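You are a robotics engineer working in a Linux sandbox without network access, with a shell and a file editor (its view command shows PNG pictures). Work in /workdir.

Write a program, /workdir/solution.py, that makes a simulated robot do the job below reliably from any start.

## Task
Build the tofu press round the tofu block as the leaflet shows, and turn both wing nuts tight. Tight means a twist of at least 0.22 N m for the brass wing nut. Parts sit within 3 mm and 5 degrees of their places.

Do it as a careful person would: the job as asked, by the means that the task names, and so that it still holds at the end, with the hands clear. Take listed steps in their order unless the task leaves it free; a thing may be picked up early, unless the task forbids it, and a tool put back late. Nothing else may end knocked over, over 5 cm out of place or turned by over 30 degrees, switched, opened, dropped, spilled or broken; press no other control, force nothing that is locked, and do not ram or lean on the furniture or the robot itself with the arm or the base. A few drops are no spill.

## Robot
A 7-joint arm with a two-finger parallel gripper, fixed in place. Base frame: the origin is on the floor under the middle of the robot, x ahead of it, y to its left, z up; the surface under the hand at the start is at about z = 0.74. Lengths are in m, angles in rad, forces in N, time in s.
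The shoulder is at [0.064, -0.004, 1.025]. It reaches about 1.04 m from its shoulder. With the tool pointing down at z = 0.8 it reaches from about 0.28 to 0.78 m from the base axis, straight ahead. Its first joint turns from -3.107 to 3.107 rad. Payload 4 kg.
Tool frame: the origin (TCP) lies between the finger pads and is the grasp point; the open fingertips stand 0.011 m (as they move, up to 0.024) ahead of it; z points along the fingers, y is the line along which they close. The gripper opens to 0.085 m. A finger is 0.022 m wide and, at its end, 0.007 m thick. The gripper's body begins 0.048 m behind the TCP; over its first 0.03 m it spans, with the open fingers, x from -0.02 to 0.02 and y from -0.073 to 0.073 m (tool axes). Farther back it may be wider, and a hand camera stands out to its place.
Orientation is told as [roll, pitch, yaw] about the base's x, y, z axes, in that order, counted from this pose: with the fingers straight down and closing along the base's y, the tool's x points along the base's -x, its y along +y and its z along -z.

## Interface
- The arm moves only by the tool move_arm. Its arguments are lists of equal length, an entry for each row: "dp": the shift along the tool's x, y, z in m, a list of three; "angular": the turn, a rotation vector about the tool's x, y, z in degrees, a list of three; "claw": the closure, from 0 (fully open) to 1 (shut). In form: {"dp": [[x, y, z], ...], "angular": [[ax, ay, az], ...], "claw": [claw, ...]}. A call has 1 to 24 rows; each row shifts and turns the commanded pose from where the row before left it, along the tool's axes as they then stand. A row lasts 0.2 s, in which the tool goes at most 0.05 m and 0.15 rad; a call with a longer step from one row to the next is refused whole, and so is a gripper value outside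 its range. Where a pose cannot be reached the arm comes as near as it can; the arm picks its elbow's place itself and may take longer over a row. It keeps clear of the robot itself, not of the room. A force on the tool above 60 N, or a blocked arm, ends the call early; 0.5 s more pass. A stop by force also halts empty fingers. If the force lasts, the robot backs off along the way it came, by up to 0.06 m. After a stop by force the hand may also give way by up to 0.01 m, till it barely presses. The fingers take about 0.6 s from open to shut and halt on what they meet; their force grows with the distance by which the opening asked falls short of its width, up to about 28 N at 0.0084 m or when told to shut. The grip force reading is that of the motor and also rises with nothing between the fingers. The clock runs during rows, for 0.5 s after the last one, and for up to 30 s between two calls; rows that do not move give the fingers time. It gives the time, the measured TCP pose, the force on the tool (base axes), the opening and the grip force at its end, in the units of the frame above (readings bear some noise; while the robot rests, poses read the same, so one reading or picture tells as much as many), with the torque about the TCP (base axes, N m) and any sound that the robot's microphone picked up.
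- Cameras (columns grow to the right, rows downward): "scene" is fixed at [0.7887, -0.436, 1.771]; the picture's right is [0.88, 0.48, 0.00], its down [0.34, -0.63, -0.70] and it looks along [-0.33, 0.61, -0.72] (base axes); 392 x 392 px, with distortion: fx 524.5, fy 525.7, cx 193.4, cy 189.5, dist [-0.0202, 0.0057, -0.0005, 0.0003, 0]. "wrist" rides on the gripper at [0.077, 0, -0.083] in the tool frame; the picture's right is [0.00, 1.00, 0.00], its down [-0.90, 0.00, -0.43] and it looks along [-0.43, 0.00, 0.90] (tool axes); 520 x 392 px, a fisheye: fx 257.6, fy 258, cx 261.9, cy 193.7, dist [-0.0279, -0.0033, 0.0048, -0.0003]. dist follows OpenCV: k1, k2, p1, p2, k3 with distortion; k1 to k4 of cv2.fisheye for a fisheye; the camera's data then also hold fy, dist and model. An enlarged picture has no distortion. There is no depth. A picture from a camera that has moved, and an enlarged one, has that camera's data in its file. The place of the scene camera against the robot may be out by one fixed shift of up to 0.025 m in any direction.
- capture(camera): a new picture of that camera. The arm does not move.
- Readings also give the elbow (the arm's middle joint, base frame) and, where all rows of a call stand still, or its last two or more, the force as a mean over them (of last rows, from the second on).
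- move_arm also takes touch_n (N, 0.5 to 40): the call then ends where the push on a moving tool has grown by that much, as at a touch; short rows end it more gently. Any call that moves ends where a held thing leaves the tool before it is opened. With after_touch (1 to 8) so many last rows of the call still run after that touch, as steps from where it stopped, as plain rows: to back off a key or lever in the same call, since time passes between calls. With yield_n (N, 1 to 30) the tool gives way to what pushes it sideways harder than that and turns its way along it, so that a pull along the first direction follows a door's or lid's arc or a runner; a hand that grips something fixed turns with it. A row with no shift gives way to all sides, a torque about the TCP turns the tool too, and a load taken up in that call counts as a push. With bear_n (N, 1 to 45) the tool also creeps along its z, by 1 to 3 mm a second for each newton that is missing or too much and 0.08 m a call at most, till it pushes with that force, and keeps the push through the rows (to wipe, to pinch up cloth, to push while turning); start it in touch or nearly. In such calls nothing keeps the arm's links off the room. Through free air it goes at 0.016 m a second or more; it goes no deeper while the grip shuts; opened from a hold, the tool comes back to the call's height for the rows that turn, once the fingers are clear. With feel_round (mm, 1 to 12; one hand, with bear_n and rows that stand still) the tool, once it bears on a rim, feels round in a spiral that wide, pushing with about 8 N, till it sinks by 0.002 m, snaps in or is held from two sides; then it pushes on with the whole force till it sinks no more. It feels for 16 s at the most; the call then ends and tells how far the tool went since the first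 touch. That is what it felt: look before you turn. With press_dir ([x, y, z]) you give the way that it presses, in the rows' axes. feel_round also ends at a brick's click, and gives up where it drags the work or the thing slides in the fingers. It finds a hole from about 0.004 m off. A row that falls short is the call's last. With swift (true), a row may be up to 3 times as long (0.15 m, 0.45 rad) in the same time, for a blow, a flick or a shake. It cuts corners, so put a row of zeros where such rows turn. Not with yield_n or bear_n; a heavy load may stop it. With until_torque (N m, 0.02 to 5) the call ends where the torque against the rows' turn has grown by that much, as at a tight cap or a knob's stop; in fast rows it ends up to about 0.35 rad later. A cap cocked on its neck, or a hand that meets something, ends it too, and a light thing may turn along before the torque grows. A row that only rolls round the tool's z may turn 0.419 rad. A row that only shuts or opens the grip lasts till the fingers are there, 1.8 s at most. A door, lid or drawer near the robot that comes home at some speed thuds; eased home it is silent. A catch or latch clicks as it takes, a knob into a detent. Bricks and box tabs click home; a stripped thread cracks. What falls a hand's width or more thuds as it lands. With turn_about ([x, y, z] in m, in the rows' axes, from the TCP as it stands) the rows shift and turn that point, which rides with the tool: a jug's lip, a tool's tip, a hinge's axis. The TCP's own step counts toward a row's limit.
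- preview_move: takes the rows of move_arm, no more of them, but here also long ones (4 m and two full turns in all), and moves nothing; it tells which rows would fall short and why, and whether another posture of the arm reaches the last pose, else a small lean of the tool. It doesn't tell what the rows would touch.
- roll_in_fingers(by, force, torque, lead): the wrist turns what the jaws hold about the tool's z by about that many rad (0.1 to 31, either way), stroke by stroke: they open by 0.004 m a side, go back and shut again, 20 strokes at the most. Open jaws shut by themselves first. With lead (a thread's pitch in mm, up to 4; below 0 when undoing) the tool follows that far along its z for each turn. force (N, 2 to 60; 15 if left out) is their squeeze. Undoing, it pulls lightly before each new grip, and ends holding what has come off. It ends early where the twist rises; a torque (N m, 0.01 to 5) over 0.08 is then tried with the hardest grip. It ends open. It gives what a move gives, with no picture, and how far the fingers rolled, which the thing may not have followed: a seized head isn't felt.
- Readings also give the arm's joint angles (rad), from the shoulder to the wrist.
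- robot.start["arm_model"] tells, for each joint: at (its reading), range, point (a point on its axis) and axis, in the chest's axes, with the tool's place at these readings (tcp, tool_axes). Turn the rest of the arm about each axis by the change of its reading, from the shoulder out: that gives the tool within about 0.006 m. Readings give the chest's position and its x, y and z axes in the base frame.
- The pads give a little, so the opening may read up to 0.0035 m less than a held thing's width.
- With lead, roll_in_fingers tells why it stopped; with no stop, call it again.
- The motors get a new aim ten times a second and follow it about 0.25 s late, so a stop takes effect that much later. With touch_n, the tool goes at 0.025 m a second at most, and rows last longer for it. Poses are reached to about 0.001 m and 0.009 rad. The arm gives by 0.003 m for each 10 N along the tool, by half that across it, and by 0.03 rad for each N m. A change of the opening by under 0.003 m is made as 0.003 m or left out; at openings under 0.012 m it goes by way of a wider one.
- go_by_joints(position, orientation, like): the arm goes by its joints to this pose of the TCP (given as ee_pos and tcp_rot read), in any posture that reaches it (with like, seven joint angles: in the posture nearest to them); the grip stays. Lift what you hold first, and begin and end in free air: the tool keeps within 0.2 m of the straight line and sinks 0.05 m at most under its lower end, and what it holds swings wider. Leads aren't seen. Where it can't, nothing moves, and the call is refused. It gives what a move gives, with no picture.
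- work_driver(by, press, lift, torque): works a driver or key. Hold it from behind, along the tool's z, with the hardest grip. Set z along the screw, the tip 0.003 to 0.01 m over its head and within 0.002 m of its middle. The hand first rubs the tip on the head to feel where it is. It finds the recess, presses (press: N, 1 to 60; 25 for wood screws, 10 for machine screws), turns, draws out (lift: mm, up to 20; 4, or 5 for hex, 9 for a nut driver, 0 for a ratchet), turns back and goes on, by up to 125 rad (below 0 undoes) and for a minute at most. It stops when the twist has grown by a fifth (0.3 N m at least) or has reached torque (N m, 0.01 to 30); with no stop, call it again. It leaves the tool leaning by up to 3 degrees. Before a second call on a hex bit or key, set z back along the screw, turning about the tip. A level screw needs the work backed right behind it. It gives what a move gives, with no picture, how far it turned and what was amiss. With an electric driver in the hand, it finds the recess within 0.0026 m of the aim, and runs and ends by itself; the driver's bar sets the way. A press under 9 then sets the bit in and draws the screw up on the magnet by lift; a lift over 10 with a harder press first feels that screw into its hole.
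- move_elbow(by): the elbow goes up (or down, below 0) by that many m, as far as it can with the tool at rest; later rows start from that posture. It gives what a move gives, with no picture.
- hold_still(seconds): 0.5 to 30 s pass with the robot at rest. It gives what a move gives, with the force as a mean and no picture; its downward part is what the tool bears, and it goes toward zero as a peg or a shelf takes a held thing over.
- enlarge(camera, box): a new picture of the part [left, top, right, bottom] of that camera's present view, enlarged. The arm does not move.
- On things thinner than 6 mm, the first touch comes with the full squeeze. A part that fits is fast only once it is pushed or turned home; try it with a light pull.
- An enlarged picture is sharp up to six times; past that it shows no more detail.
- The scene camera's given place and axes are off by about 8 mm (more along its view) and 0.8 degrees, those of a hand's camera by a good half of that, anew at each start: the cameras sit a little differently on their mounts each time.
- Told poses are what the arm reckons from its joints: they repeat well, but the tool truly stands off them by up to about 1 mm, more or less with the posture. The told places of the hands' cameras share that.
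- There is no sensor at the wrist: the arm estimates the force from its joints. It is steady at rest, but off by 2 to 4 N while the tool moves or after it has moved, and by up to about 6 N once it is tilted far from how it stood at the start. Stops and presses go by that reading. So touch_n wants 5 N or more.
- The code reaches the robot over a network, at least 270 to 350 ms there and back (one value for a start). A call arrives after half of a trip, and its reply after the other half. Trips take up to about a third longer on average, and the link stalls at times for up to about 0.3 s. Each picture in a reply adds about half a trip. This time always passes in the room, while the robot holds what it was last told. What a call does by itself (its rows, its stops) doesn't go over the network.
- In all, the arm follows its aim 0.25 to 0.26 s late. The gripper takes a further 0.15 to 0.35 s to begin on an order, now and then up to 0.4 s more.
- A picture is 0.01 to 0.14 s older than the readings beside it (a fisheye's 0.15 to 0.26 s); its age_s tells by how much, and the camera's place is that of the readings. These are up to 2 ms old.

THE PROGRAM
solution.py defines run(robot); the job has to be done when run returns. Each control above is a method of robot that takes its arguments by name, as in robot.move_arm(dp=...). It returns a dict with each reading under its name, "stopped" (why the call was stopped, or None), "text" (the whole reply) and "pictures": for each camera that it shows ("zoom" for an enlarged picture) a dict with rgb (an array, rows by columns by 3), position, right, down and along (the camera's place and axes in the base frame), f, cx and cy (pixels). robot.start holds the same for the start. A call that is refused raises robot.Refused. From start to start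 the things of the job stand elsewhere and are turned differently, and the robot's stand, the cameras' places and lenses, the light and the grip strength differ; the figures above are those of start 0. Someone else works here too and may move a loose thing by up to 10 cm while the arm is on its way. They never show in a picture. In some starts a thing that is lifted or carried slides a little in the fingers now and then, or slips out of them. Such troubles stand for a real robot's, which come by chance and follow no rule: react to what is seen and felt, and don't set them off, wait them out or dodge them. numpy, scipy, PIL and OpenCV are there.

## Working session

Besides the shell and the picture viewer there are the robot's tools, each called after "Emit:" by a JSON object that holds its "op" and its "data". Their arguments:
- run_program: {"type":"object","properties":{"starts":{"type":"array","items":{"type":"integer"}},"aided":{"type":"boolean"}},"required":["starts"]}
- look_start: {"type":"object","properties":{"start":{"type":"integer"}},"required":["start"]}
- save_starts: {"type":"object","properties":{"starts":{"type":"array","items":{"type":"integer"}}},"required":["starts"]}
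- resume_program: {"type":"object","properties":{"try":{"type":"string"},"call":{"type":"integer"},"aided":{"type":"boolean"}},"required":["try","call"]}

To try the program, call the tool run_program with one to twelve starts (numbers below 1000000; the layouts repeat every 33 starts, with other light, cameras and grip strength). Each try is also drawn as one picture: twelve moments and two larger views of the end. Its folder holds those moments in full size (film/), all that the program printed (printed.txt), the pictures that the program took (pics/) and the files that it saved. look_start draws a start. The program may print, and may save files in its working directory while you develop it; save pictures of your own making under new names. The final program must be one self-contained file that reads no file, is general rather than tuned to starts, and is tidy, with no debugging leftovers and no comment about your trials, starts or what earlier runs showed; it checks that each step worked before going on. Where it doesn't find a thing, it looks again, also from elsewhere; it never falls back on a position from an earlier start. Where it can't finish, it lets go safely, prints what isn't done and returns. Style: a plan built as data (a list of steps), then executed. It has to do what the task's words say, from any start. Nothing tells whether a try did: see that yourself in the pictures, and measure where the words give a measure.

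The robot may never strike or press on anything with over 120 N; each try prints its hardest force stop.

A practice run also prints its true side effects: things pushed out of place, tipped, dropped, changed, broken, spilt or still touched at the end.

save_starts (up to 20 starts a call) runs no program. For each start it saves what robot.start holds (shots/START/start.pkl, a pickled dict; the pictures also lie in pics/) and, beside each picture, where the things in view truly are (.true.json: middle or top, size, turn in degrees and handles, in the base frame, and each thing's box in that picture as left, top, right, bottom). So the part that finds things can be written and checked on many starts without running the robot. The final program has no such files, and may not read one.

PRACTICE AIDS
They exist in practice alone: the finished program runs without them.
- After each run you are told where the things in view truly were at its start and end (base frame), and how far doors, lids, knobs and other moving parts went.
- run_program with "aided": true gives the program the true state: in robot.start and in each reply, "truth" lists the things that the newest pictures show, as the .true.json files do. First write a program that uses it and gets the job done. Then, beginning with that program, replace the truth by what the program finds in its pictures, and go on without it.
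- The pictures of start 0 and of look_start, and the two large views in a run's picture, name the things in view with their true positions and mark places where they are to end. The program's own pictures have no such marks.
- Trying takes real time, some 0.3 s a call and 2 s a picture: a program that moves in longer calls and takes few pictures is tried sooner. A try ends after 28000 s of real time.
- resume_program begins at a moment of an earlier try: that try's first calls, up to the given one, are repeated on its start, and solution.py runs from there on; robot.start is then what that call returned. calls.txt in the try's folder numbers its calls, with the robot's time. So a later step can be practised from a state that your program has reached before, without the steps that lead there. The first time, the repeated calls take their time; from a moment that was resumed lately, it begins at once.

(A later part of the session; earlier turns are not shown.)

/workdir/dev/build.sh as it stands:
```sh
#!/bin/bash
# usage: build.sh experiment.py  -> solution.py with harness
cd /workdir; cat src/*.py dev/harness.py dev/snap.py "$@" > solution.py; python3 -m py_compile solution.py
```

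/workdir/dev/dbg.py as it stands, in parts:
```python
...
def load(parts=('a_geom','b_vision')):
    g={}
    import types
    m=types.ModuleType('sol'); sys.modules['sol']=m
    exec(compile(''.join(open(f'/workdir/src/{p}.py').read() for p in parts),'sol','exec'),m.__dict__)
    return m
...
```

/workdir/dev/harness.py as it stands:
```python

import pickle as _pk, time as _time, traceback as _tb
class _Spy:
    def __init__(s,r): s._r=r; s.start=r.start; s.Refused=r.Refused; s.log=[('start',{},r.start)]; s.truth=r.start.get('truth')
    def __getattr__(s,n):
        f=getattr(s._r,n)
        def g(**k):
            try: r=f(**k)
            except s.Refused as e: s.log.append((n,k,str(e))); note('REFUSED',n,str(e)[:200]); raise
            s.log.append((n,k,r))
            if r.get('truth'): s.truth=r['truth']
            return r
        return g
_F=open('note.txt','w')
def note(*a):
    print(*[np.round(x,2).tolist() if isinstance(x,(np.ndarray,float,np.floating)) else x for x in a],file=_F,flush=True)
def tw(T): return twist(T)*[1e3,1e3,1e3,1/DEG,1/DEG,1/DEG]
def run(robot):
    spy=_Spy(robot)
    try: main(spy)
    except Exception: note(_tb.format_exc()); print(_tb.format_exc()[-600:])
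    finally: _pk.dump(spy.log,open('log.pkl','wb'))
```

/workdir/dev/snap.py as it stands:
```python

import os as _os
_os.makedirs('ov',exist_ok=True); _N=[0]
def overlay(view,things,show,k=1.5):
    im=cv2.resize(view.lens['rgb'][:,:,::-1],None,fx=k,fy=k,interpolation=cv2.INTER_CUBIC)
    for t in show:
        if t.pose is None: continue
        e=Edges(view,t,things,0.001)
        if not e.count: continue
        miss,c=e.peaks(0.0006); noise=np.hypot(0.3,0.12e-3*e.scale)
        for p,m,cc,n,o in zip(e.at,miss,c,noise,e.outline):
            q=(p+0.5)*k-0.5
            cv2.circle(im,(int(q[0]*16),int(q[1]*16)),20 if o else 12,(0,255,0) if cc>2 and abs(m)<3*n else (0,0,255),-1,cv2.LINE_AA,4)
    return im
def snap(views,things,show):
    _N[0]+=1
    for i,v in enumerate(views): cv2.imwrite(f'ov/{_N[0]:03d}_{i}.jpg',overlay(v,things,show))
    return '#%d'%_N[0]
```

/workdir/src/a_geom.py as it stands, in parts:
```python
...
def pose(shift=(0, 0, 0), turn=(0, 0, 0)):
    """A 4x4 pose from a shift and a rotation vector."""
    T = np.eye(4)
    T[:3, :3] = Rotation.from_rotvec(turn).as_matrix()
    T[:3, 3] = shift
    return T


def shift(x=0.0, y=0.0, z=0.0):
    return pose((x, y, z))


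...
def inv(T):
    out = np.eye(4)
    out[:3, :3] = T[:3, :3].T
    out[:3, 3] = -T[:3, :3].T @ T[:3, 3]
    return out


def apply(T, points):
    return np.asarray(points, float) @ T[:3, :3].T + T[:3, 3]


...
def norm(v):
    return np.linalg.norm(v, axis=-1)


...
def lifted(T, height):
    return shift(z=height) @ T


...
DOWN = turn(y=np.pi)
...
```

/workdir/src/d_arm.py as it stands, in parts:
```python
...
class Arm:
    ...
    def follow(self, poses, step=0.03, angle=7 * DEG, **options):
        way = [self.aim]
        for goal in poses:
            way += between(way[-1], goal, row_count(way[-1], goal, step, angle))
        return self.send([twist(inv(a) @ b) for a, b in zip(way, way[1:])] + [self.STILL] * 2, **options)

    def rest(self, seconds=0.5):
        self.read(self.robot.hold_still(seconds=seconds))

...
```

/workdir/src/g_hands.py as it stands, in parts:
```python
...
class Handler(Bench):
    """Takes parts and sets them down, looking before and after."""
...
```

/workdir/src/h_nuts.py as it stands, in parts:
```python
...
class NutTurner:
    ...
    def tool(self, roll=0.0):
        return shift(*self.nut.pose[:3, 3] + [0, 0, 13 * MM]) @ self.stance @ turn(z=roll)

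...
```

```bash
cd /workdir; sed -n '/STEP long board 119/,$p' runs/025_start0/note.txt | grep -v -e 'bed #' -e truth| cut -c1-190; python3 - <<'E'
import pickle,numpy as np
log=pickle.load(open('runs/025_start0/log.pkl','rb'))
for i,(n,k,r) in enumerate(log):
    if i>180 and n=='move_arm': print(i,len(k['dp']),r['clock'],r['ee_pos'],r['opening'],r['gripper_force'],r['stopped'] and r['stopped'][:50],[l for l in r['text'].split('\n') if 'hear' in l or 'sound' in l])
E
```

```text
STEP long board 119
 move long board False 7.51 [263.08, 697.89, 746.1, 0.01, -0.02, -52.84] [110.0, 450.0, 740.0, -0.0, -0.0, -90.0]
  measure #20 long board 0.91 [-0.19, -2.23, 0.07, -0.03, 0.04, -0.01]
  grip long board 12.2 None [0.74, -0.08, -0.64]
  measure #21 long board 1.0 [0.61, 0.33, 1.33, -0.22, -0.32, -0.34]
  measure #22 long board 1.0 [1.87, 0.08, -0.24, 0.08, -1.54, -0.17]
  measure #23 long board 0.96 [-1.98, 0.8, -0.03, -0.03, 0.08, -0.11]
 move long board True 0.07 [110.8, 451.98, 739.97, 0.04, 0.09, -90.11] [263.01, 402.21, 753.64, 0.01, -0.0, -77.33]
  measure #24 long board 0.95 [0.02, 0.36, -0.05, 0.16, -0.06, -0.04]
  grip long board 12.2 None [-1.42, -1.0, 0.18]
  measure #25 long board 1.0 [0.34, 0.12, -0.35, -0.33, -0.16, -0.23]
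  measure #26 long board 0.96 [-0.0, -0.06, -0.01, -0.13, 0.03, -0.1]
  at entry [0.08, -0.06, 13.41, -0.0, -0.27, 0.05] 0.7
  down 0.0 [-0.14, 0.09, 0.99, -0.0, -0.09, 0.13] [-0.08, 0.47, 0.07]
  placed #34 [-0.31, 0.03, -0.31, 0.18, 0.0, 0.14] [0.97, 0.37]
STEP long board 179
 move long board False 8.06 [302.71, 727.93, 746.06, 0.01, -0.01, -52.34] [490.0, 440.0, 740.0, -0.0, -0.0, -120.0]
  measure #35 long board 0.92 [-0.36, -1.84, -0.03, -0.03, 0.03, -0.59]
  grip long board 12.2 None [-0.78, -1.05, -1.06]
  measure #36 long board 0.92 [-1.95, 0.27, -0.02, -0.29, 2.51, -0.35]
  measure #37 long board 1.0 [2.72, 0.06, -3.48, 0.02, -3.8, -0.12]
  measure #38 long board 0.97 [-0.12, 0.12, 0.03, -0.05, 0.01, -0.15]
 move long board True 0.18 [490.16, 440.04, 740.03, -0.02, 0.06, -120.15] [333.42, 417.91, 754.31, 0.01, 0.0, -77.32]
  measure #39 long board 0.96 [-0.12, 0.14, 0.1, 0.08, -0.04, -0.04]
  grip long board 12.2 None [-1.23, 0.38, -1.08]
TROUBLE the arm was stopped: stopped in row 8: the held thing left the tool; the commanded pose is now the measured one 209
LOST long board [490.47, 439.56, 815.61, 0.23, -0.19, -120.32] held True op 0.0
  MOVED long board [490.47, 439.56, 815.61, 0.23, -0.19, -120.32] -> [493.0, 447.0, 740.0, -0.0, -0.0, -121.0]
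 move long board True 0.19 [493.0, 447.0, 740.0, -0.0, -0.0, -121.0] [333.42, 417.91, 754.31, 0.01, 0.0, -77.32]
  measure #40 long board 0.99 [-0.87, -0.08, 0.09, 0.02, 0.0, -0.11]
  grip long board 12.2 None [0.84, 0.42, -1.81]
TROUBLE the arm was stopped: stopped in row 10: the held thing left the tool; the commanded pose is now the measured one 222
LOST long board [492.9, 447.18, 820.39, 0.07, -0.12, -121.29] held True op 0.0
  MOVED long board [492.9, 447.18, 820.39, 0.07, -0.12, -121.29] -> [475.44, 438.0, 740.0, 52.38, -90.73, -90.73]
TROUBLE no grip on the long board is within reach 226
LOST long board [475.44, 438.0, 740.0, 52.38, -90.73, -90.73] held False op 85.1
181 4 290.1 [0.3139, 0.7131, 0.8726] 0.03 0.0 None []
184 3 292.6 [0.312, 0.7127, 0.8519] 0.03 0.1 None []
185 13 296.0 [0.3116, 0.7132, 0.8128] 0.03 0.0 None []
186 1 297.6 [0.3116, 0.7132, 0.8127] 0.0122 27.8 None []
187 10 300.4 [0.3117, 0.7129, 0.8922] 0.0122 27.6 None []
190 16 305.7 [0.4813, 0.4261, 0.9627] 0.0122 28.3 None []
191 6 307.7 [0.4813, 0.4253, 0.8676] 0.0122 27.5 None []
194 5 310.5 [0.4801, 0.4244, 0.8302] 0.0122 27.6 None []
195 7 312.8 [0.4803, 0.4246, 0.8104] 0.0122 28.2 None []
196 1 314.4 [0.4804, 0.4246, 0.8107] 0.03 0.0 None []
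197 8 316.8 [0.4803, 0.4237, 0.871] 0.03 0.1 None []
200 1 319.0 [0.4803, 0.4236, 0.8708] 0.03 0.0 None []
201 10 321.8 [0.4949, 0.4478, 0.918] 0.03 0.0 None []
202 4 323.4 [0.4952, 0.4481, 0.8845] 0.03 0.1 None []
205 3 325.9 [0.4952, 0.4478, 0.8647] 0.03 0.1 None []
206 13 329.4 [0.4953, 0.4483, 0.8251] 0.03 0.1 None []
207 1 330.8 [0.4953, 0.4482, 0.8252] 0.0122 27.7 None []
208 10 333.1 [0.4949, 0.4478, 0.9007] 0.0 21.8 stopped in row 8: the held thing left the tool; th []
209 1 334.9 [0.495, 0.4478, 0.9007] 0.0851 0.0 None []
210 7 337.1 [0.4946, 0.4479, 0.951] 0.0851 0.1 None []
211 8 339.6 [0.4911, 0.4446, 1.1012] 0.0851 0.0 None []
213 1 341.8 [0.4911, 0.4447, 1.101] 0.0296 0.0 None []
214 12 345.0 [0.4973, 0.4549, 0.9185] 0.0296 0.1 None []
215 4 346.7 [0.4977, 0.4552, 0.8841] 0.0296 0.1 None []
218 3 349.2 [0.4978, 0.4561, 0.8638] 0.0296 0.2 None []
219 12 352.4 [0.4976, 0.4562, 0.8242] 0.0296 0.1 None []
220 1 354.0 [0.4977, 0.4563, 0.8244] 0.0122 27.7 None []
221 10 356.8 [0.4977, 0.4554, 0.9047] 0.0 23.0 stopped in row 10: the held thing left the tool; t []
222 1 358.7 [0.4976, 0.4554, 0.9046] 0.0851 0.0 None []
223 7 360.9 [0.4976, 0.4555, 0.9553] 0.0851 0.0 None []
224 8 363.3 [0.4866, 0.4445, 1.1051] 0.0851 0.0 None []
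226 8 368.8 [0.4627, 0.4188, 1.1543] 0.0851 0.0 None []
227 10 370.3 [0.4358, 0.3911, 1.1932] 0.0851 0.1 None []
```

```bash
cd /workdir; cat > dev/held.py <<'E'
import sys; sys.path.insert(0,'dev')
from dbg import *
S=load(('a_geom',)); globals().update({k:v for k,v in S.__dict__.items() if not k.startswith('__')})
np.set_printoptions(precision=1,suppress=True,linewidth=200)
def T(r): return pose(r["ee_pos"], Rotation.from_euler("xyz", r["tcp_rot"]).as_rotvec()) @ DOWN
log=pickle.load(open(sys.argv[1]+'/log.pkl','rb')); last=None
for i,(n,k,r) in enumerate(log):
    if isinstance(r,str): continue
    if 'ee_pos' in r: tool,op,gf,cl=T(r),r['opening'],r['gripper_force'],r['clock']
    if r.get('truth') and gf>1 and n!='start':
        t=min(r['truth'],key=lambda t:norm(np.array(t['centre'])-tool[:3,3]) if 'bed' not in t['name'] else 9)
        if cl!=last: print(i,cl,t['name'][:12],'op %.1f gf %.0f'%(op*1e3,gf),apply(inv(tool),t['centre'])*1000,t['tilt'],'z %.3f'%tool[2,3])
        last=cl
E
python3 dev/held.py runs/025_start0;  sed -n '/STEP long board 143/,$p' runs/025_start21/note.txt | grep -v -e truth| cut -c1-190 | head -12
```

```text
53 103.6 slatted drai op 51.7 gf 28 [-8.1 -0.1 19.2] 0 z 0.767
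54 106.4 slatted drai op 51.7 gf 28 [-8.4 -0.1 19.9] 0 z 0.848
57 111.5 slatted drai op 51.7 gf 28 [-7.   0.4 19.2] 0 z 0.923
58 113.3 slatted drai op 51.7 gf 28 [-7.3  0.  19.5] 0 z 0.924
59 115.4 slatted drai op 51.7 gf 28 [-7.7  0.2 19.4] 0 z 0.831
64 119.9 slatted drai op 51.7 gf 28 [-8.  -0.  19.6] 1 z 0.794
67 122.5 slatted drai op 51.7 gf 28 [-7.9  0.8 20. ] 1 z 0.795
68 124.3 slatted drai op 51.7 gf 28 [-7.9  0.8 19.7] 1 z 0.786
84 155.3 firm tofu bl op 47.5 gf 2 [1.2 0.  7.8] 0 z 0.773
85 158.1 firm tofu bl op 47.5 gf 2 [ 0.9 -0.2  8.3] 0 z 0.852
88 164.2 firm tofu bl op 47.5 gf 2 [ 0.7 -0.4  8. ] 0 z 0.923
89 169.2 firm tofu bl op 47.5 gf 2 [0.2 0.1 7.8] 0 z 0.924
90 171.9 firm tofu bl op 47.5 gf 3 [0.6 0.3 7.6] 0 z 0.924
91 173.8 firm tofu bl op 47.5 gf 2 [ 0.6 -0.   7.6] 0 z 0.844
96 178.1 firm tofu bl op 47.5 gf 2 [0.3 0.7 8.6] 0 z 0.809
99 180.6 firm tofu bl op 47.5 gf 2 [-0.1  0.5  8.2] 0 z 0.809
100 182.2 firm tofu bl op 47.5 gf 2 [0.4 0.1 7.9] 0 z 0.802
103 185.0 firm tofu bl op 47.5 gf 2 [0.6 0.5 7.9] 0 z 0.810
104 186.4 firm tofu bl op 47.5 gf 2 [0.7 0.9 8.4] 3 z 0.808
107 189.0 firm tofu bl op 47.5 gf 2 [-0.4  0.5  8.3] 1 z 0.809
110 191.6 firm tofu bl op 47.5 gf 3 [-0.2  0.   8.5] 1 z 0.809
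111 193.2 firm tofu bl op 47.5 gf 2 [ 0.2 -0.2  8.1] 1 z 0.802
126 215.7 long side bo op 12.2 gf 28 [-1.7  0.1 29.9] 1 z 0.810
127 218.5 long side bo op 12.2 gf 27 [-1.2  0.3 30.1] 1 z 0.889
130 224.1 long side bo op 12.2 gf 28 [-0.8  0.3 29.6] 0 z 0.957
131 226.2 long side bo op 12.2 gf 28 [-0.4  0.3 29.7] 0 z 0.861
134 229.1 long side bo op 12.2 gf 28 [-0.8  0.3 29.9] 2 z 0.822
135 231.3 long side bo op 12.2 gf 28 [-0.5 -0.  29.6] 1 z 0.805
147 249.5 long side bo op 12.2 gf 28 [-8.7 -0.1 49.5] 1 z 0.824
148 252.3 long side bo op 12.2 gf 28 [-8.4 -0.3 49.3] 1 z 0.904
151 256.3 long side bo op 12.2 gf 28 [-9.2  0.3 49.7] 1 z 0.979
152 258.4 long side bo op 12.2 gf 28 [-9.  -0.1 49.1] 1 z 0.886
157 262.6 long side bo op 12.2 gf 28 [-9.  -0.  49.2] 1 z 0.851
160 265.2 long side bo op 12.2 gf 28 [-8.9  0.4 49.2] 1 z 0.850
163 267.8 long side bo op 12.2 gf 28 [-8.6  0.3 49.3] 1 z 0.849
166 270.4 long side bo op 12.2 gf 28 [-8.6 -0.5 49.4] 1 z 0.850
169 272.9 long side bo op 12.2 gf 28 [-8.9  0.2 49.1] 0 z 0.851
170 275.0 long side bo op 12.2 gf 28 [-8.8 -0.  49.4] 0 z 0.838
186 297.6 long side bo op 12.2 gf 28 [ 4.5  0.5 36.5] 0 z 0.813
187 300.4 long side bo op 12.2 gf 28 [ 5.   0.6 36.1] 0 z 0.892
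190 305.7 long side bo op 12.2 gf 28 [ 5.7  0.6 36.1] 3 z 0.963
191 307.7 long side bo op 12.2 gf 28 [ 4.4  0.7 39.8] 4 z 0.868
194 310.5 long side bo op 12.2 gf 28 [ 4.4  0.7 39.5] 1 z 0.830
195 312.8 long side bo op 12.2 gf 28 [ 4.1  0.6 39.6] 1 z 0.810
207 330.8 long side bo op 12.2 gf 28 [-9.7 -0.6 51.2] 1 z 0.825
208 333.1 long side bo op 0.0 gf 22 [ -1.6  -1.7 126.7] 0 z 0.901
220 354.0 long side bo op 12.2 gf 28 [-9.4  0.2 50.4] 0 z 0.824
221 356.8 long side bo op 0.0 gf 23 [-26.2  -8.4 128.7] 9 z 0.905
STEP long board 143
 move long board False 7.56 [234.92, 712.96, 745.81, 0.04, 0.04, -67.27] [420.0, 200.0, 740.0, -0.0, -0.0, -150.0]
  measure #25 long board 0.93 [0.55, 0.07, 0.1, -0.05, -0.02, -0.43]
  grip long board 11.8 None [0.81, 1.32, 1.2]
  measure #26 long board 1.0 [0.01, 0.18, 1.14, -0.31, 0.12, -0.08]
  measure #27 long board 1.0 [-0.21, -0.04, -0.52, 0.03, -0.18, -0.07]
  lower stopped stopped in row 4: the force on the tool changed by as much as was asked; the commanded pose now lies on the row's line, as far along as the tool got [1.5, -1.3, 3.3] [2.18, 0
TROUBLE there is no room to put the long board down 161
LOST long board [420.06, 199.86, 751.42, -0.3, -0.25, -150.23] held True op 11.8
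  measure #28 long board 0.94 [1.52, -0.16, -2.76, 0.08, -2.01, -0.11]
  bed #29 [-0.09, -0.48, -0.61, -0.0, -0.0, 0.03] [0.98, 0.77] [-0.11, 0.21, 0.69, 0.16, 0.1, -0.12] [1.0, 0.14]
  bed #30 [-0.0, -0.38, 0.14, 0.0, -0.0, -0.0] [0.87, 0.97] [-1.13, -0.03, 0.64, 0.01, 0.69, 0.03] [0.08, 0.19]
```

View /workdir/runs/025_start21/film.png

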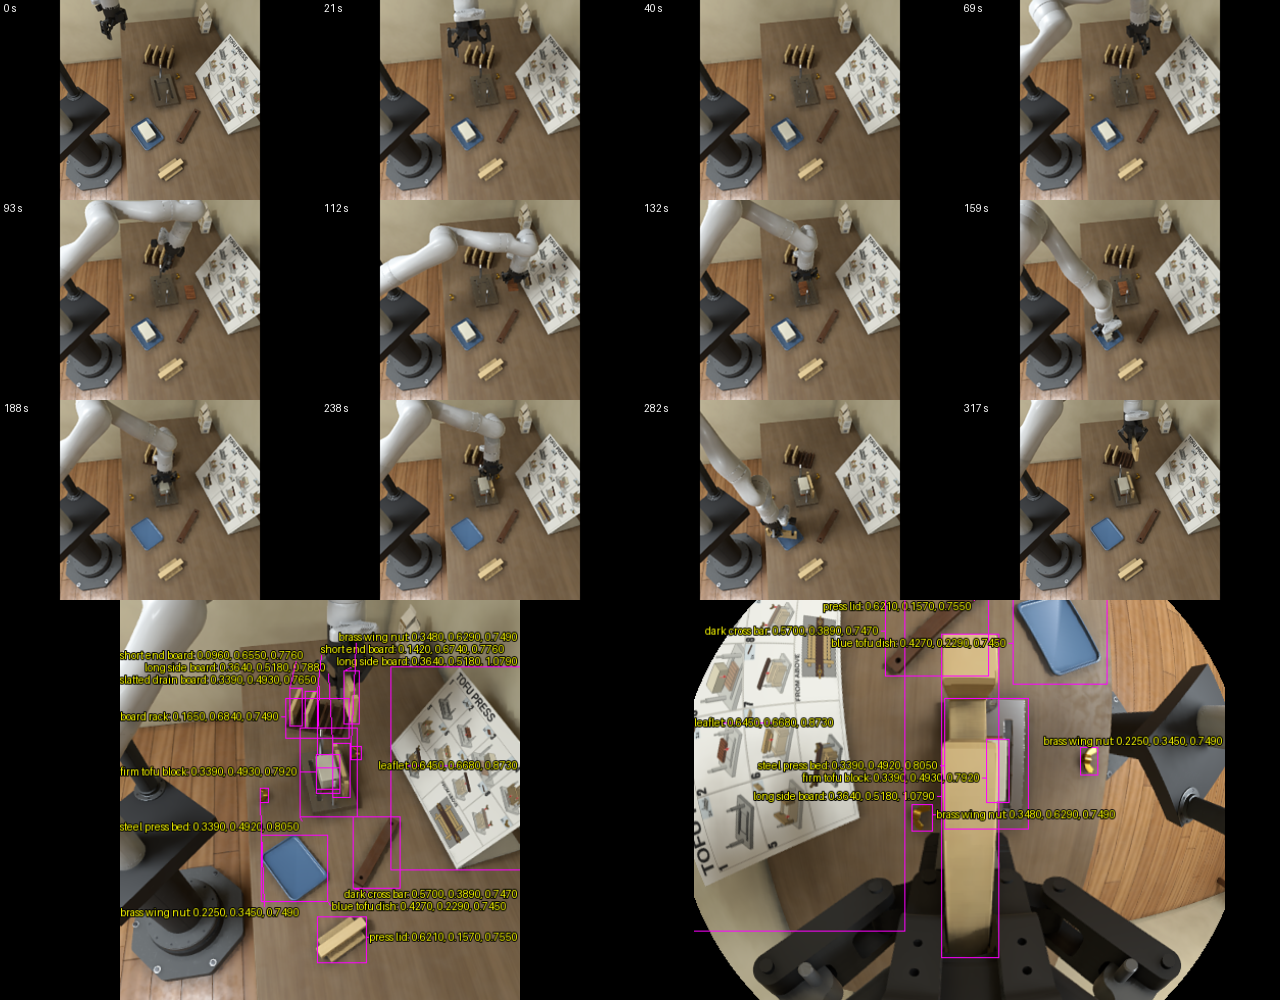

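```bash
cd /workdir; cat > dev/x7.py <<'E'

def main(robot):
    now=robot.start; robot.start=_pk.load(open('/workdir/shots/0/start.pkl','rb')); b=Handler(robot); arm=b.arm; arm.claw=1; arm.rest(); arm.aim=arm.tool
    def st():
        r=robot.enlarge(camera='wrist',box=[130,100,390,360]); t=min(r['truth'],key=lambda t:norm(np.array(t['centre'])-arm.tool[:3,3]))
        note(arm.text.split('\n')[0],arm.tool[2,3]*1000,apply(inv(arm.tool),t['centre'])*1000,t['tilt'],arm.opening*1000,arm.stopped)
    st()
    for k in range(12):
        arm.follow([lifted(arm.aim,.012)],step=.012); st()
        if arm.stopped: break
    for k in range(6):
        if arm.stopped: break
        arm.follow([shift(y=.05*(-1)**k)@arm.aim],step=.02); st()
E
dev/build.sh dev/aid.py dev/x7.py; sed -n 205,209p runs/025_start0/calls.txt
```

```text
205 329.4 s move_arm
206 330.8 s move_arm
207 333.1 s move_arm
208 334.9 s move_arm
209 337.1 s move_arm
```

```bash
cd /workdir && ls -la . src dev runs | head -120 && wc -l src/*.py dev/*.py
```

```text
.:
total 104
drwxr-xr-x 10 agent agent  4096 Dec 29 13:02 .
drwxr-xr-x 22 root  root   4096 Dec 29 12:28 ..
drwxr-xr-x  2 agent agent  4096 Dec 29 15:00 __pycache__
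drwxr-xr-x  2 agent agent  4096 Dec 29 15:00 dev
drwxr-xr-x  2 agent agent  4096 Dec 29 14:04 out
drwxr-xr-x  2 agent agent  4096 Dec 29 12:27 pics
drwxr-xr-x 31 agent agent  4096 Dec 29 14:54 runs
drwxr-xr-x 35 agent agent  4096 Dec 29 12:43 shots
-rw-r--r--  1 agent agent 63056 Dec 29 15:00 solution.py
drwxr-xr-x  2 agent agent  4096 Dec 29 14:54 src
drwxr-xr-x  3 agent agent  4096 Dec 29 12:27 start0

dev:
total 140
drwxr-xr-x  2 agent agent 4096 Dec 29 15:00 .
drwxr-xr-x 10 agent agent 4096 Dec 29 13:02 ..
-rw-r--r--  1 agent agent 3670 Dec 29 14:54 aid.py
-rw-r--r--  1 agent agent 2832 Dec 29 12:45 base.py
-rwxr-xr-x  1 agent agent  180 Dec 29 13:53 build.sh
-rw-r--r--  1 agent agent 1537 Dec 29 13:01 dbg.py
-rw-r--r--  1 agent agent  919 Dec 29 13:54 harness.py
-rw-r--r--  1 agent agent  842 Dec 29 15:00 held.py
-rw-r--r--  1 agent agent 1092 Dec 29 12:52 m2.py
-rw-r--r--  1 agent agent 4412 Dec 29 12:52 meas.py
-rw-r--r--  1 agent agent  515 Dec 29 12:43 mos.py
-rw-r--r--  1 agent agent  563 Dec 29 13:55 r1.py
-rw-r--r--  1 agent agent  456 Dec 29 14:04 r2.py
-rw-r--r--  1 agent agent  965 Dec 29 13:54 replay.py
-rw-r--r--  1 agent agent  617 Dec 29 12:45 sheet.py
-rw-r--r--  1 agent agent  778 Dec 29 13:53 snap.py
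-rw-r--r--  1 agent agent 1829 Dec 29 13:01 t1.py
-rw-r--r--  1 agent agent  459 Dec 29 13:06 t2.py
-rw-r--r--  1 agent agent 4886 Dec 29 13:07 t3.py
-rw-r--r--  1 agent agent 1326 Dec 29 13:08 t4.py
-rw-r--r--  1 agent agent 3139 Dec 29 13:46 t5.py
-rw-r--r--  1 agent agent  545 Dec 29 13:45 t6.py
-rw-r--r--  1 agent agent 1184 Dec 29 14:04 t7.py
-rw-r--r--  1 agent agent  880 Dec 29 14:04 t8.py
-rw-r--r--  1 agent agent  797 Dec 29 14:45 t9.py
-rw-r--r--  1 agent agent  746 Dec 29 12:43 tab.py
-rw-r--r--  1 agent agent 2328 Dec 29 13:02 x1.py
-rw-r--r--  1 agent agent  661 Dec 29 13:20 x2.py
-rw-r--r--  1 agent agent 1403 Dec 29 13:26 x3.py
-rw-r--r--  1 agent agent 1136 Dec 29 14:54 x4.py
-rw-r--r--  1 agent agent  587 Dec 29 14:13 x5.py
-rw-r--r--  1 agent agent 1698 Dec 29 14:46 x6.py
-rw-r--r--  1 agent agent  698 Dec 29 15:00 x7.py

runs:
total 124
drwxr-xr-x 31 agent agent 4096 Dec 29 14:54 .
drwxr-xr-x 10 agent agent 4096 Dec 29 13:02 ..
drwxr-xr-x  3 agent agent 4096 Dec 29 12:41 002_start1
drwxr-xr-x  4 agent agent 4096 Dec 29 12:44 004_start2
drwxr-xr-x  4 agent agent 4096 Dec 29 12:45 005_start2
drwxr-xr-x  4 agent agent 4096 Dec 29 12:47 006_start2
drwxr-xr-x  4 agent agent 4096 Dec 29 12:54 007_start7
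drwxr-xr-x  4 agent agent 4096 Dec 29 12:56 008_start7
drwxr-xr-x  4 agent agent 4096 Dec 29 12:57 009_start2
drwxr-xr-x  4 agent agent 4096 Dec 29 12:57 009_start3
drwxr-xr-x  4 agent agent 4096 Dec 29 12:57 009_start4
drwxr-xr-x  4 agent agent 4096 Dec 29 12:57 009_start6
drwxr-xr-x  4 agent agent 4096 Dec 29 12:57 009_start7
drwxr-xr-x  4 agent agent 4096 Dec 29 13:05 010_start17
drwxr-xr-x  4 agent agent 4096 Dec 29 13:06 010_start2
drwxr-xr-x  4 agent agent 4096 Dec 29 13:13 011_start2
drwxr-xr-x  4 agent agent 4096 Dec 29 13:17 012_start2
drwxr-xr-x  4 agent agent 4096 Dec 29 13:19 013_start2
drwxr-xr-x  4 agent agent 4096 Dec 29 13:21 014_start2
drwxr-xr-x  4 agent agent 4096 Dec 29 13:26 015_start2
drwxr-xr-x  4 agent agent 4096 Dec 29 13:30 016_start2
drwxr-xr-x  4 agent agent 4096 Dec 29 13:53 017_start2
drwxr-xr-x  5 agent agent 4096 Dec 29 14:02 018_start2
drwxr-xr-x  5 agent agent 4096 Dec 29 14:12 019_start2
drwxr-xr-x  5 agent agent 4096 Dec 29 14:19 020_start2
drwxr-xr-x  5 agent agent 4096 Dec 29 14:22 021_start2
drwxr-xr-x  5 agent agent 4096 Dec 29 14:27 022_start2
drwxr-xr-x  5 agent agent 4096 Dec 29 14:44 023_start2
drwxr-xr-x  5 agent agent 4096 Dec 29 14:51 024_start2
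drwxr-xr-x  5 agent agent 4096 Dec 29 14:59 025_start0
drwxr-xr-x  5 agent agent 4096 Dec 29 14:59 025_start21

src:
total 80
drwxr-xr-x  2 agent agent  4096 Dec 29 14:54 .
drwxr-xr-x 10 agent agent  4096 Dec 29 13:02 ..
-rw-r--r--  1 agent agent 10975 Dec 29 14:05 a_geom.py
-rw-r--r--  1 agent agent  4948 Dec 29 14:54 a_kinds.py
-rw-r--r--  1 agent agent 11536 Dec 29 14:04 b_vision.py
-rw-r--r--  1 agent agent  6176 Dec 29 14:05 d_arm.py
-rw-r--r--  1 agent agent  3289 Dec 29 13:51 e_bench.py
-rw-r--r--  1 agent agent  6944 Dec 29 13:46 f_plan.py
-rw-r--r--  1 agent agent  8428 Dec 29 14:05 g_hands.py
-rw-r--r--  1 agent agent  4695 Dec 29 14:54 h_nuts.py
   277 src/a_geom.py
    99 src/a_kinds.py
   240 src/b_vision.py
   130 src/d_arm.py
    69 src/e_bench.py
   141 src/f_plan.py
   175 src/g_hands.py
    96 src/h_nuts.py
    55 dev/aid.py
    55 dev/base.py
    29 dev/dbg.py
    22 dev/harness.py
    13 dev/held.py
    17 dev/m2.py
    69 dev/meas.py
    11 dev/mos.py
    12 dev/r1.py
    10 dev/r2.py
    21 dev/replay.py
    11 dev/sheet.py
    18 dev/snap.py
    24 dev/t1.py
    11 dev/t2.py
    71 dev/t3.py
    20 dev/t4.py
    38 dev/t5.py
     8 dev/t6.py
    21 dev/t7.py
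    14 dev/t8.py
    12 dev/t9.py
     8 dev/tab.py
    40 dev/x1.py
    11 dev/x2.py
    23 dev/x3.py
    18 dev/x4.py
    10 dev/x5.py
    30 dev/x6.py
    13 dev/x7.py
  1942 total
```

```bash
cd /workdir && cat src/a_geom.py src/a_kinds.py
```

```text
"""Builds the tofu press as its leaflet shows and turns both wing nuts tight.

Parts are found by colour, then measured by fitting the edges of their shapes to the hand
camera's pictures. The job is the list PLAN at the end of this file; each step is checked.
"""
import functools
import itertools
from dataclasses import dataclass

import cv2
import numpy as np
from scipy import ndimage
from scipy.spatial import ConvexHull
from scipy.spatial.transform import Rotation

MM = 1e-3
DEG = np.pi / 180
TABLE_Z = 0.74
WIDEST = 0.0853


# ---------------------------------------------------------------- poses

def pose(shift=(0, 0, 0), turn=(0, 0, 0)):
    """A 4x4 pose from a shift and a rotation vector."""
    T = np.eye(4)
    T[:3, :3] = Rotation.from_rotvec(turn).as_matrix()
    T[:3, 3] = shift
    return T


def shift(x=0.0, y=0.0, z=0.0):
    return pose((x, y, z))


def turn(x=0.0, y=0.0, z=0.0):
    return pose(turn=(x, y, z))


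def inv(T):
    out = np.eye(4)
    out[:3, :3] = T[:3, :3].T
    out[:3, 3] = -T[:3, :3].T @ T[:3, 3]
    return out


def apply(T, points):
    return np.asarray(points, float) @ T[:3, :3].T + T[:3, 3]


def twist(T):
    """Shift and rotation vector of a pose, as six numbers."""
    return np.r_[T[:3, 3], Rotation.from_matrix(T[:3, :3]).as_rotvec()]


def norm(v):
    return np.linalg.norm(v, axis=-1)


def unit(v):
    return v / (norm(v)[..., None] + 1e-12)


def wrap(angle):
    return (angle + np.pi) % (2 * np.pi) - np.pi


def heading(T):
    return np.arctan2(T[1, 0], T[0, 0])


def on_table(x, y, yaw):
    return pose((x, y, TABLE_Z), (0, 0, yaw))


def lifted(T, height):
    return shift(z=height) @ T


SAME = np.eye(4)
DOWN = turn(y=np.pi)
HALF_TURN = turn(z=np.pi)


# ---------------------------------------------------------------- shapes

class Prism:
    """A convex outline drawn out along one axis; a round one shows no edges along its side."""

    def __init__(self, outline, low, high, axis=2, smooth=False):
        outline = np.array(outline, float) * MM
        across = np.eye(3)[[k for k in range(3) if k != axis]]
        along = np.eye(3)[axis]
        ring = outline @ across
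        following = np.roll(ring, -1, axis=0)
        sides = unit(np.cross(following - ring, along))
        sides *= np.sign(((ring - ring.mean(0)) * sides).sum(1))[:, None]
        low, high = along * low * MM, along * high * MM
        self.normals = np.vstack([sides, along, -along])
        self.offsets = np.r_[(sides * ring).sum(1), high @ along, -low @ along]
        self.corners = np.vstack([ring + low, ring + high])
        self.edges = []
        for i in range(len(ring)):
            self.edges += [(ring[i] + high, following[i] + high, sides[i], along, False),
                           (ring[i] + low, following[i] + low, sides[i], -along, False),
                           (ring[i] + low, ring[i] + high, sides[i], sides[i - 1], smooth)]

    def distance(self, points):
        """A lower bound of the distance from the surface, below zero inside."""
        return (points @ self.normals.T - self.offsets).max(-1)

    def hides(self, eye, points, grown=0.0):
        room = self.offsets + grown - self.normals @ eye
        rate = (points - eye) @ self.normals.T
        reach = room / np.where(abs(rate) < 1e-12, 1e-12, rate)
        enter = np.where(rate < 0, reach, 0).max(1)
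        leave = np.where(rate >= 0, reach, 1).min(1)
        return np.maximum(enter, 0) < np.minimum(leave, 1)

    def tops(self, T, spots, grown):
        """The height of its top over each spot when it stands at T; zero beside it."""
        normals = self.normals @ T[:3, :3].T
        room = self.offsets + grown + normals @ T[:3, 3] - spots @ normals[:, :2].T
        heights = room / np.where(abs(normals[:, 2]) < 1e-9, 1e-9, normals[:, 2])
        upward = normals[:, 2] > -1e-9
        top = heights[..., upward].min(-1)
        return np.where(top > heights[..., ~upward].max(-1), top, 0)

    def skin(self, spacing):
        """Points spread over its surface."""
        low, high = self.corners.min(0), self.corners.max(0)
        axes = [np.linspace(a, b, int((b - a) / spacing) + 2) for a, b in zip(low, high)]
        grid = np.stack(np.meshgrid(*axes), -1).reshape(-1, 3)
        edges = [np.linspace(a, b, int(norm(b - a) / spacing) + 2) for a, b, *_ in self.edges]
        return np.vstack([grid[abs(self.distance(grid) + 0.2 * spacing) < 0.21 * spacing]] + edges)


def box(x0, x1, y0, y1, z0, z1):
    return Prism([(x0, y0), (x1, y0), (x1, y1), (x0, y1)], z0, z1)


def circle(x, y, radius, count=32):
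    angles = np.arange(count) * 2 * np.pi / count
    return np.c_[x + radius * np.cos(angles), y + radius * np.sin(angles)]


def rod(x, radius, z0, z1):
    return Prism(circle(x, 0, radius), z0, z1, smooth=True)


class Shape:
    """A union of prisms, given in mm, with points sampled along its outer edges.

    The origin is in the middle of the underside. `holes` are (x, radius, z) of the rims of
    bores, and `bevel` is the radius by which the edges are rounded off.
    """

    def __init__(self, prisms, holes=(), spacing=3.0, bevel=0.5):
        self.prisms, self.spacing, self.bevel = prisms, spacing * MM, bevel * MM
        corners = np.vstack([p.corners for p in prisms])
        self.low, self.high = corners.min(0), corners.max(0)
        self.middle, self.size = (self.low + self.high) / 2, self.high - self.low
        self.corners = np.array(list(itertools.product(*zip(self.low, self.high))))
        rows = self._samples([edge for p in prisms for edge in p.edges])
        points, first, second = rows[:, :3], rows[:, 6:9], rows[:, 9:12]
        outer = np.ones(len(rows), bool)
        for probe in (first - second, second - first, first + second):
            outer &= self.distance(points + 0.1 * MM * unit(probe)) > 0
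        rims = []
        for x, radius, z in holes:
            ring = np.c_[circle(x, 0, radius, 16), np.full(16, z)] * MM
            face = np.array([0, 0, np.sign(z * MM - self.high[2] / 4)])
            rims += [(a, b, face, unit(ring.mean(0) - (a + b) / 2), False)
                     for a, b in zip(ring, np.roll(ring, -1, axis=0))]
        rows = np.vstack([rows[outer]] + ([self._samples(rims)] if rims else []))
        self.points, self.tangents, self.first, self.second = np.split(rows[:, :12], 4, axis=1)
        self.smooth, self.lengths = rows[:, 12] > 0, rows[:, 13]

    def _samples(self, edges):
        rows = []
        for a, b, first, second, smooth in edges:
            length = norm(b - a)
            count = max(1, round(length / self.spacing))
            for t in (np.arange(count) + 0.5) / count:
                rows.append(np.r_[a + t * (b - a), (b - a) / length, first, second, smooth, length / count])
        return np.array(rows)

    def distance(self, points):
        return np.min([p.distance(points) for p in self.prisms], axis=0)

    def hides(self, eye, points, grown=0.0):
        return np.any([p.hides(eye, points, grown) for p in self.prisms], axis=0)


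def mirrored(make):
    return [make(-1), make(1)]


def tofu_block(width):
    return Shape([box(-44, 44, -width / 2, width / 2, 0, 40)], bevel=2.0)


def notched_board(half, notch, solid, prongs):
    """A board with two notches 13 mm wide; `solid` and `prongs` are spans of height."""
    return Shape([box(-half, half, -6, 6, *solid), box(6.5 - notch, notch - 6.5, -6, 6, *prongs)]
                 + mirrored(lambda s: box(s * (notch + 6.5), s * half, -6, 6, *prongs)))


BED_TOP, GROOVE_FLOOR, RECESS_FLOOR, SHOULDER, STUD_TOP, STUD_X = 22, 14, 18, 104, 130.5, 88
WING = [(8, 2.8), (15.7, 6.3), (23, 14.3), (23, 23), (15, 24), (8, 13)]

BED = Shape(
    [box(-105, 105, -62, 62, 0, GROOVE_FLOOR), box(-46.5, 46.5, -26.5, 26.5, GROOVE_FLOOR, RECESS_FLOOR)]
    + mirrored(lambda s: box(-105, 105, s * 42.5, s * 62, GROOVE_FLOOR, BED_TOP))
    + mirrored(lambda s: box(s * 72.5, s * 105, -42.5, 42.5, GROOVE_FLOOR, BED_TOP))
    + mirrored(lambda s: box(s * 46.5, s * 72.5, -29.5, 29.5, GROOVE_FLOOR, BED_TOP))
    + mirrored(lambda s: box(-46.5, 46.5, s * 26.5, s * 29.5, GROOVE_FLOOR, BED_TOP))
    + mirrored(lambda s: rod(s * STUD_X, 7.3, BED_TOP, SHOULDER))
    + mirrored(lambda s: rod(s * STUD_X, 4, SHOULDER, STUD_TOP - 0.6)), bevel=0.8)
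DRAIN = Shape([box(-46, 46, -26, 26, 0, 12)]
              + [box(x - 5.2, x + 5.2, -26, 26, 12, 14) for x in np.linspace(-40.8, 40.8, 7)], bevel=0.8)
TOFU = tofu_block(52)
LONG = notched_board(72, 54, (0, 38), (38, 68))
SHORT = notched_board(54, 36, (30, 60), (0, 30))
LID = Shape([box(-46.5, 46.5, -28.5, 28.5, 0, 8), box(-61, 61, -11, 11, 8, 30)])
BAR = Shape([box(-104, 104, -14, 14, 0, 14)], holes=[(s * STUD_X, 4.5, z) for s in (-1, 1) for z in (0, 14)])
NUT = Shape([rod(0, 9, 0, 12.5)] + mirrored(lambda s: Prism([(s * x, z) for x, z in WING], -2.5, 2.5, axis=1)),
            holes=[(0, 4.3, 0), (0, 4.3, 12.5)], spacing=1.5)
DISH = Shape([box(-75, 75, -55, 55, 0, 11)])
RACK = Shape([box(-65, 65, -94, 94, 0, 6)]
             + [box(-65, 65, y + s * 6.5, y + s * 13, 6, 18) for y in (-75, -25, 25, 75) for s in (-1, 1)])
LEAFLET = Shape([Prism([(-97, 0), (97, 0), (97, 265)], -210, 210, axis=0)], spacing=8.0)


def fingertip(opening):
    """How far the fingertips stand ahead of the TCP."""
    return np.sqrt(0.0571 ** 2 - (opening / 2 - 0.005) ** 2) * 0.94 - 0.0294


class Hand:
    """The fingers, their links, the gripper's body and its cameras, in the tool frame."""

    def __init__(self, opening):
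        y, z = opening / 2 / MM, fingertip(opening) / MM
        pad = [(y, z), (y + 7.5, z), (y + 13, z - 14), (y + 14, z - 44), (y, z - 38)]
        link = [(y + 1, z - 38), (y + 28, z - 43), (y + 34, z - 51), (57 + y / 3, -66), (57, -90), (6, -90)]
        self.fingers = (mirrored(lambda s: Prism([(s * a, b) for a, b in pad], -11, 11, axis=0))
                        + mirrored(lambda s: Prism([(s * a, b) for a, b in link], -16, 16, axis=0))
                        + [box(-22, 22, -40, 40, -110, -47)])
        self.prisms = self.fingers + [box(56, 104, -20, 20, -119, -74), box(26, 95, -53, 53, -180, -125),
                                      box(-66, -31, -22, 22, -139, -76), box(-44, 44, -44, 44, -330, -100)]
        self.corners = np.vstack([p.corners for p in self.prisms])
        points = np.vstack([p.skin(10 * MM) for p in self.prisms])
        self.points = points[self.distance(points) > -3 * MM]

    def distance(self, points):
        return np.min([p.distance(points) for p in self.prisms], axis=0)


@functools.lru_cache(maxsize=None)
def hand_of_width(millimetres):
    return Hand(millimetres * MM)


def hand(opening):
    return hand_of_width(round(min(opening, WIDEST) / MM))


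@dataclass(eq=False)
class Thing:
    """Something with a known shape; while it is held, its pose is in the tool frame."""
    name: str
    shape: Shape
    pose: np.ndarray = None
    held: bool = False
    placed: bool = False
    kind: "Kind" = None


# ---------------------------------------------------------------- the parts and how they can be held

@dataclass(frozen=True, eq=False)
class Grip:
    """The tool's pose on a part, the part's width there, and how ill that grip suits it."""
    tool: np.ndarray
    width: float
    cost: float = 0.0

    def askew(self, angle):
        """The tool's pose if it is tipped sideways about the pads, so that the part must tip to meet them."""
        pads = shift(z=fingertip(self.width) - 5 * MM)
        return self.tool @ pads @ turn(x=angle) @ inv(pads)


def grips_from_above(width, tips, offset=0, lean=0, axes=SAME, cost=0.0):
    """Both grips with the fingertips `tips` mm over the underside, moved and leant towards the camera."""
    return [Grip(side @ axes @ shift(-offset * MM, 0, tips * MM) @ turn(y=-lean * DEG) @ DOWN
                 @ shift(z=-fingertip(width * MM)), width * MM, cost) for side in (SAME, HALF_TURN)]


def grips_all_round(low, high, axis, centre):
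    """Grips on two opposite faces of a box (mm), from every side, that have enough of the pads on them."""
    low, high, centre = np.array(low) * MM, np.array(high) * MM, np.array(centre) * MM
    width, flat = (high - low)[axis], [k for k in range(3) if k != axis]
    axes = (turn(z=np.pi / 2), SAME, turn(x=np.pi / 2))[axis]
    pad = np.array(list(itertools.product(np.arange(-10, 11), [0], np.arange(-35, 0)))) * MM + [0, 0, 0.5 * MM]
    needed = min(150, 0.8 * np.prod((high - low)[flat]) / MM ** 2)
    grips = []
    for angle, side in itertools.product(np.arange(0, 360, 10) * DEG, (SAME, HALF_TURN)):
        frame = pose((low + high) / 2) @ axes @ turn(y=angle) @ side
        reach = (high - low)[flat] @ abs(frame[flat, 2]) / 2
        for depth, aside in itertools.product((8, 11, 15, 20, 27, 36), (-6, 0, 6)):
            tips = frame @ shift(aside * MM, 0, depth * MM - reach)
            points = apply(tips, pad)[:, flat]
            touching = points[((points > low[flat]) & (points < high[flat])).all(1)]
            if len(touching) >= needed:
                cost = 2 * needed / len(touching) + norm(touching.mean(0) - centre[flat]) / (25 * MM)
                grips.append(Grip(tips @ shift(z=-fingertip(width)), width, cost))
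    return grips


class GripSet:
    def __init__(self, grips):
        self.all = grips
        self.tools, self.costs = np.array([g.tool for g in grips]), np.array([g.cost for g in grips])
        self.corners = np.array([hand(g.width).corners for g in grips])


@dataclass(frozen=True, eq=False)
class Kind:
    """A sort of thing: `grips` serve to fit it, `pinches` (boxes and axes) to move or turn it over."""
    name: str
    shape: Shape
    count: int = 1
    grips: tuple = ()
    pinches: tuple = ()
    rests: tuple = (SAME,)
    squeeze: float = np.inf

    def fitting(self):
        return GripSet(self.grips)

    def handling(self):
        grips = [g for pinch in self.pinches for g in grips_all_round(*pinch, self.shape.middle / MM)]
        return GripSet(self.grips + [g for g in grips if hand(g.width + 3 * MM).distance(
            apply(inv(g.tool), self.shape.points)).min() > 0])

    def resting(self, rest, x, y, yaw):
        """The pose with its middle over x, y, lying on the table in that way."""
        T = turn(z=yaw) @ rest @ pose(-self.shape.middle)
        return shift(x, y, TABLE_Z - apply(T, self.shape.points)[:, 2].min()) @ T


ON_FACE, ON_END, OVER = turn(x=np.pi / 2), turn(y=np.pi / 2), turn(x=np.pi)
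QUARTER_TURN = turn(z=np.pi / 2)

PRESS_BED = Kind("press bed", BED)
DRAIN_BOARD = Kind("drain board", DRAIN, grips=grips_from_above(52, 8, 8, -12),
                   pinches=[((-46, -26, 0), (46, 26, 14), 1)], rests=(SAME, ON_END, OVER))
TOFU_BLOCK = Kind("tofu", TOFU, grips=grips_from_above(52, 7), squeeze=5 * MM,
                  pinches=[((-44, -26, 0), (44, 26, 40), 1)])
LONG_BOARD = Kind("long board", LONG, 2, grips_from_above(12, 60, 9),
                  [((-47, -6, 0), (47, 6, 68), 1), ((-47, -6, 0), (47, 6, 68), 2)],
                  (SAME, ON_END, ON_FACE, OVER))
SHORT_BOARD = Kind("short board", SHORT, 2, grips_from_above(12, 52.5, 15, 12) + grips_from_above(12, 52.5, -15, -12, cost=0.7),
                   [((-54, -6, 30), (54, 6, 60), 1), ((-29, -6, 0), (29, 6, 60), 2)],
                   (SAME, ON_END, ON_FACE, OVER))
PRESS_LID = Kind("lid", LID, grips=grips_from_above(22, 12),
                 pinches=[((-61, -11, 8), (61, 11, 30), 1), ((-46, -28.5, 0), (46, 28.5, 8), 1)])
CROSS_BAR = Kind("cross bar", BAR, grips=grips_from_above(28, 3),
                 pinches=[((-104, -14, 0), (104, 14, 14), 1)])
WING_NUT = Kind("wing nut", NUT, 2, [grip for lean in (0, -13, -22) for grip in
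                                     grips_from_above(46, 10, 0, lean, QUARTER_TURN, abs(lean) / 15)],
                [((-23, -2.5, 14.3), (23, 2.5, 23), 0)], (SAME, ON_FACE, OVER))
```

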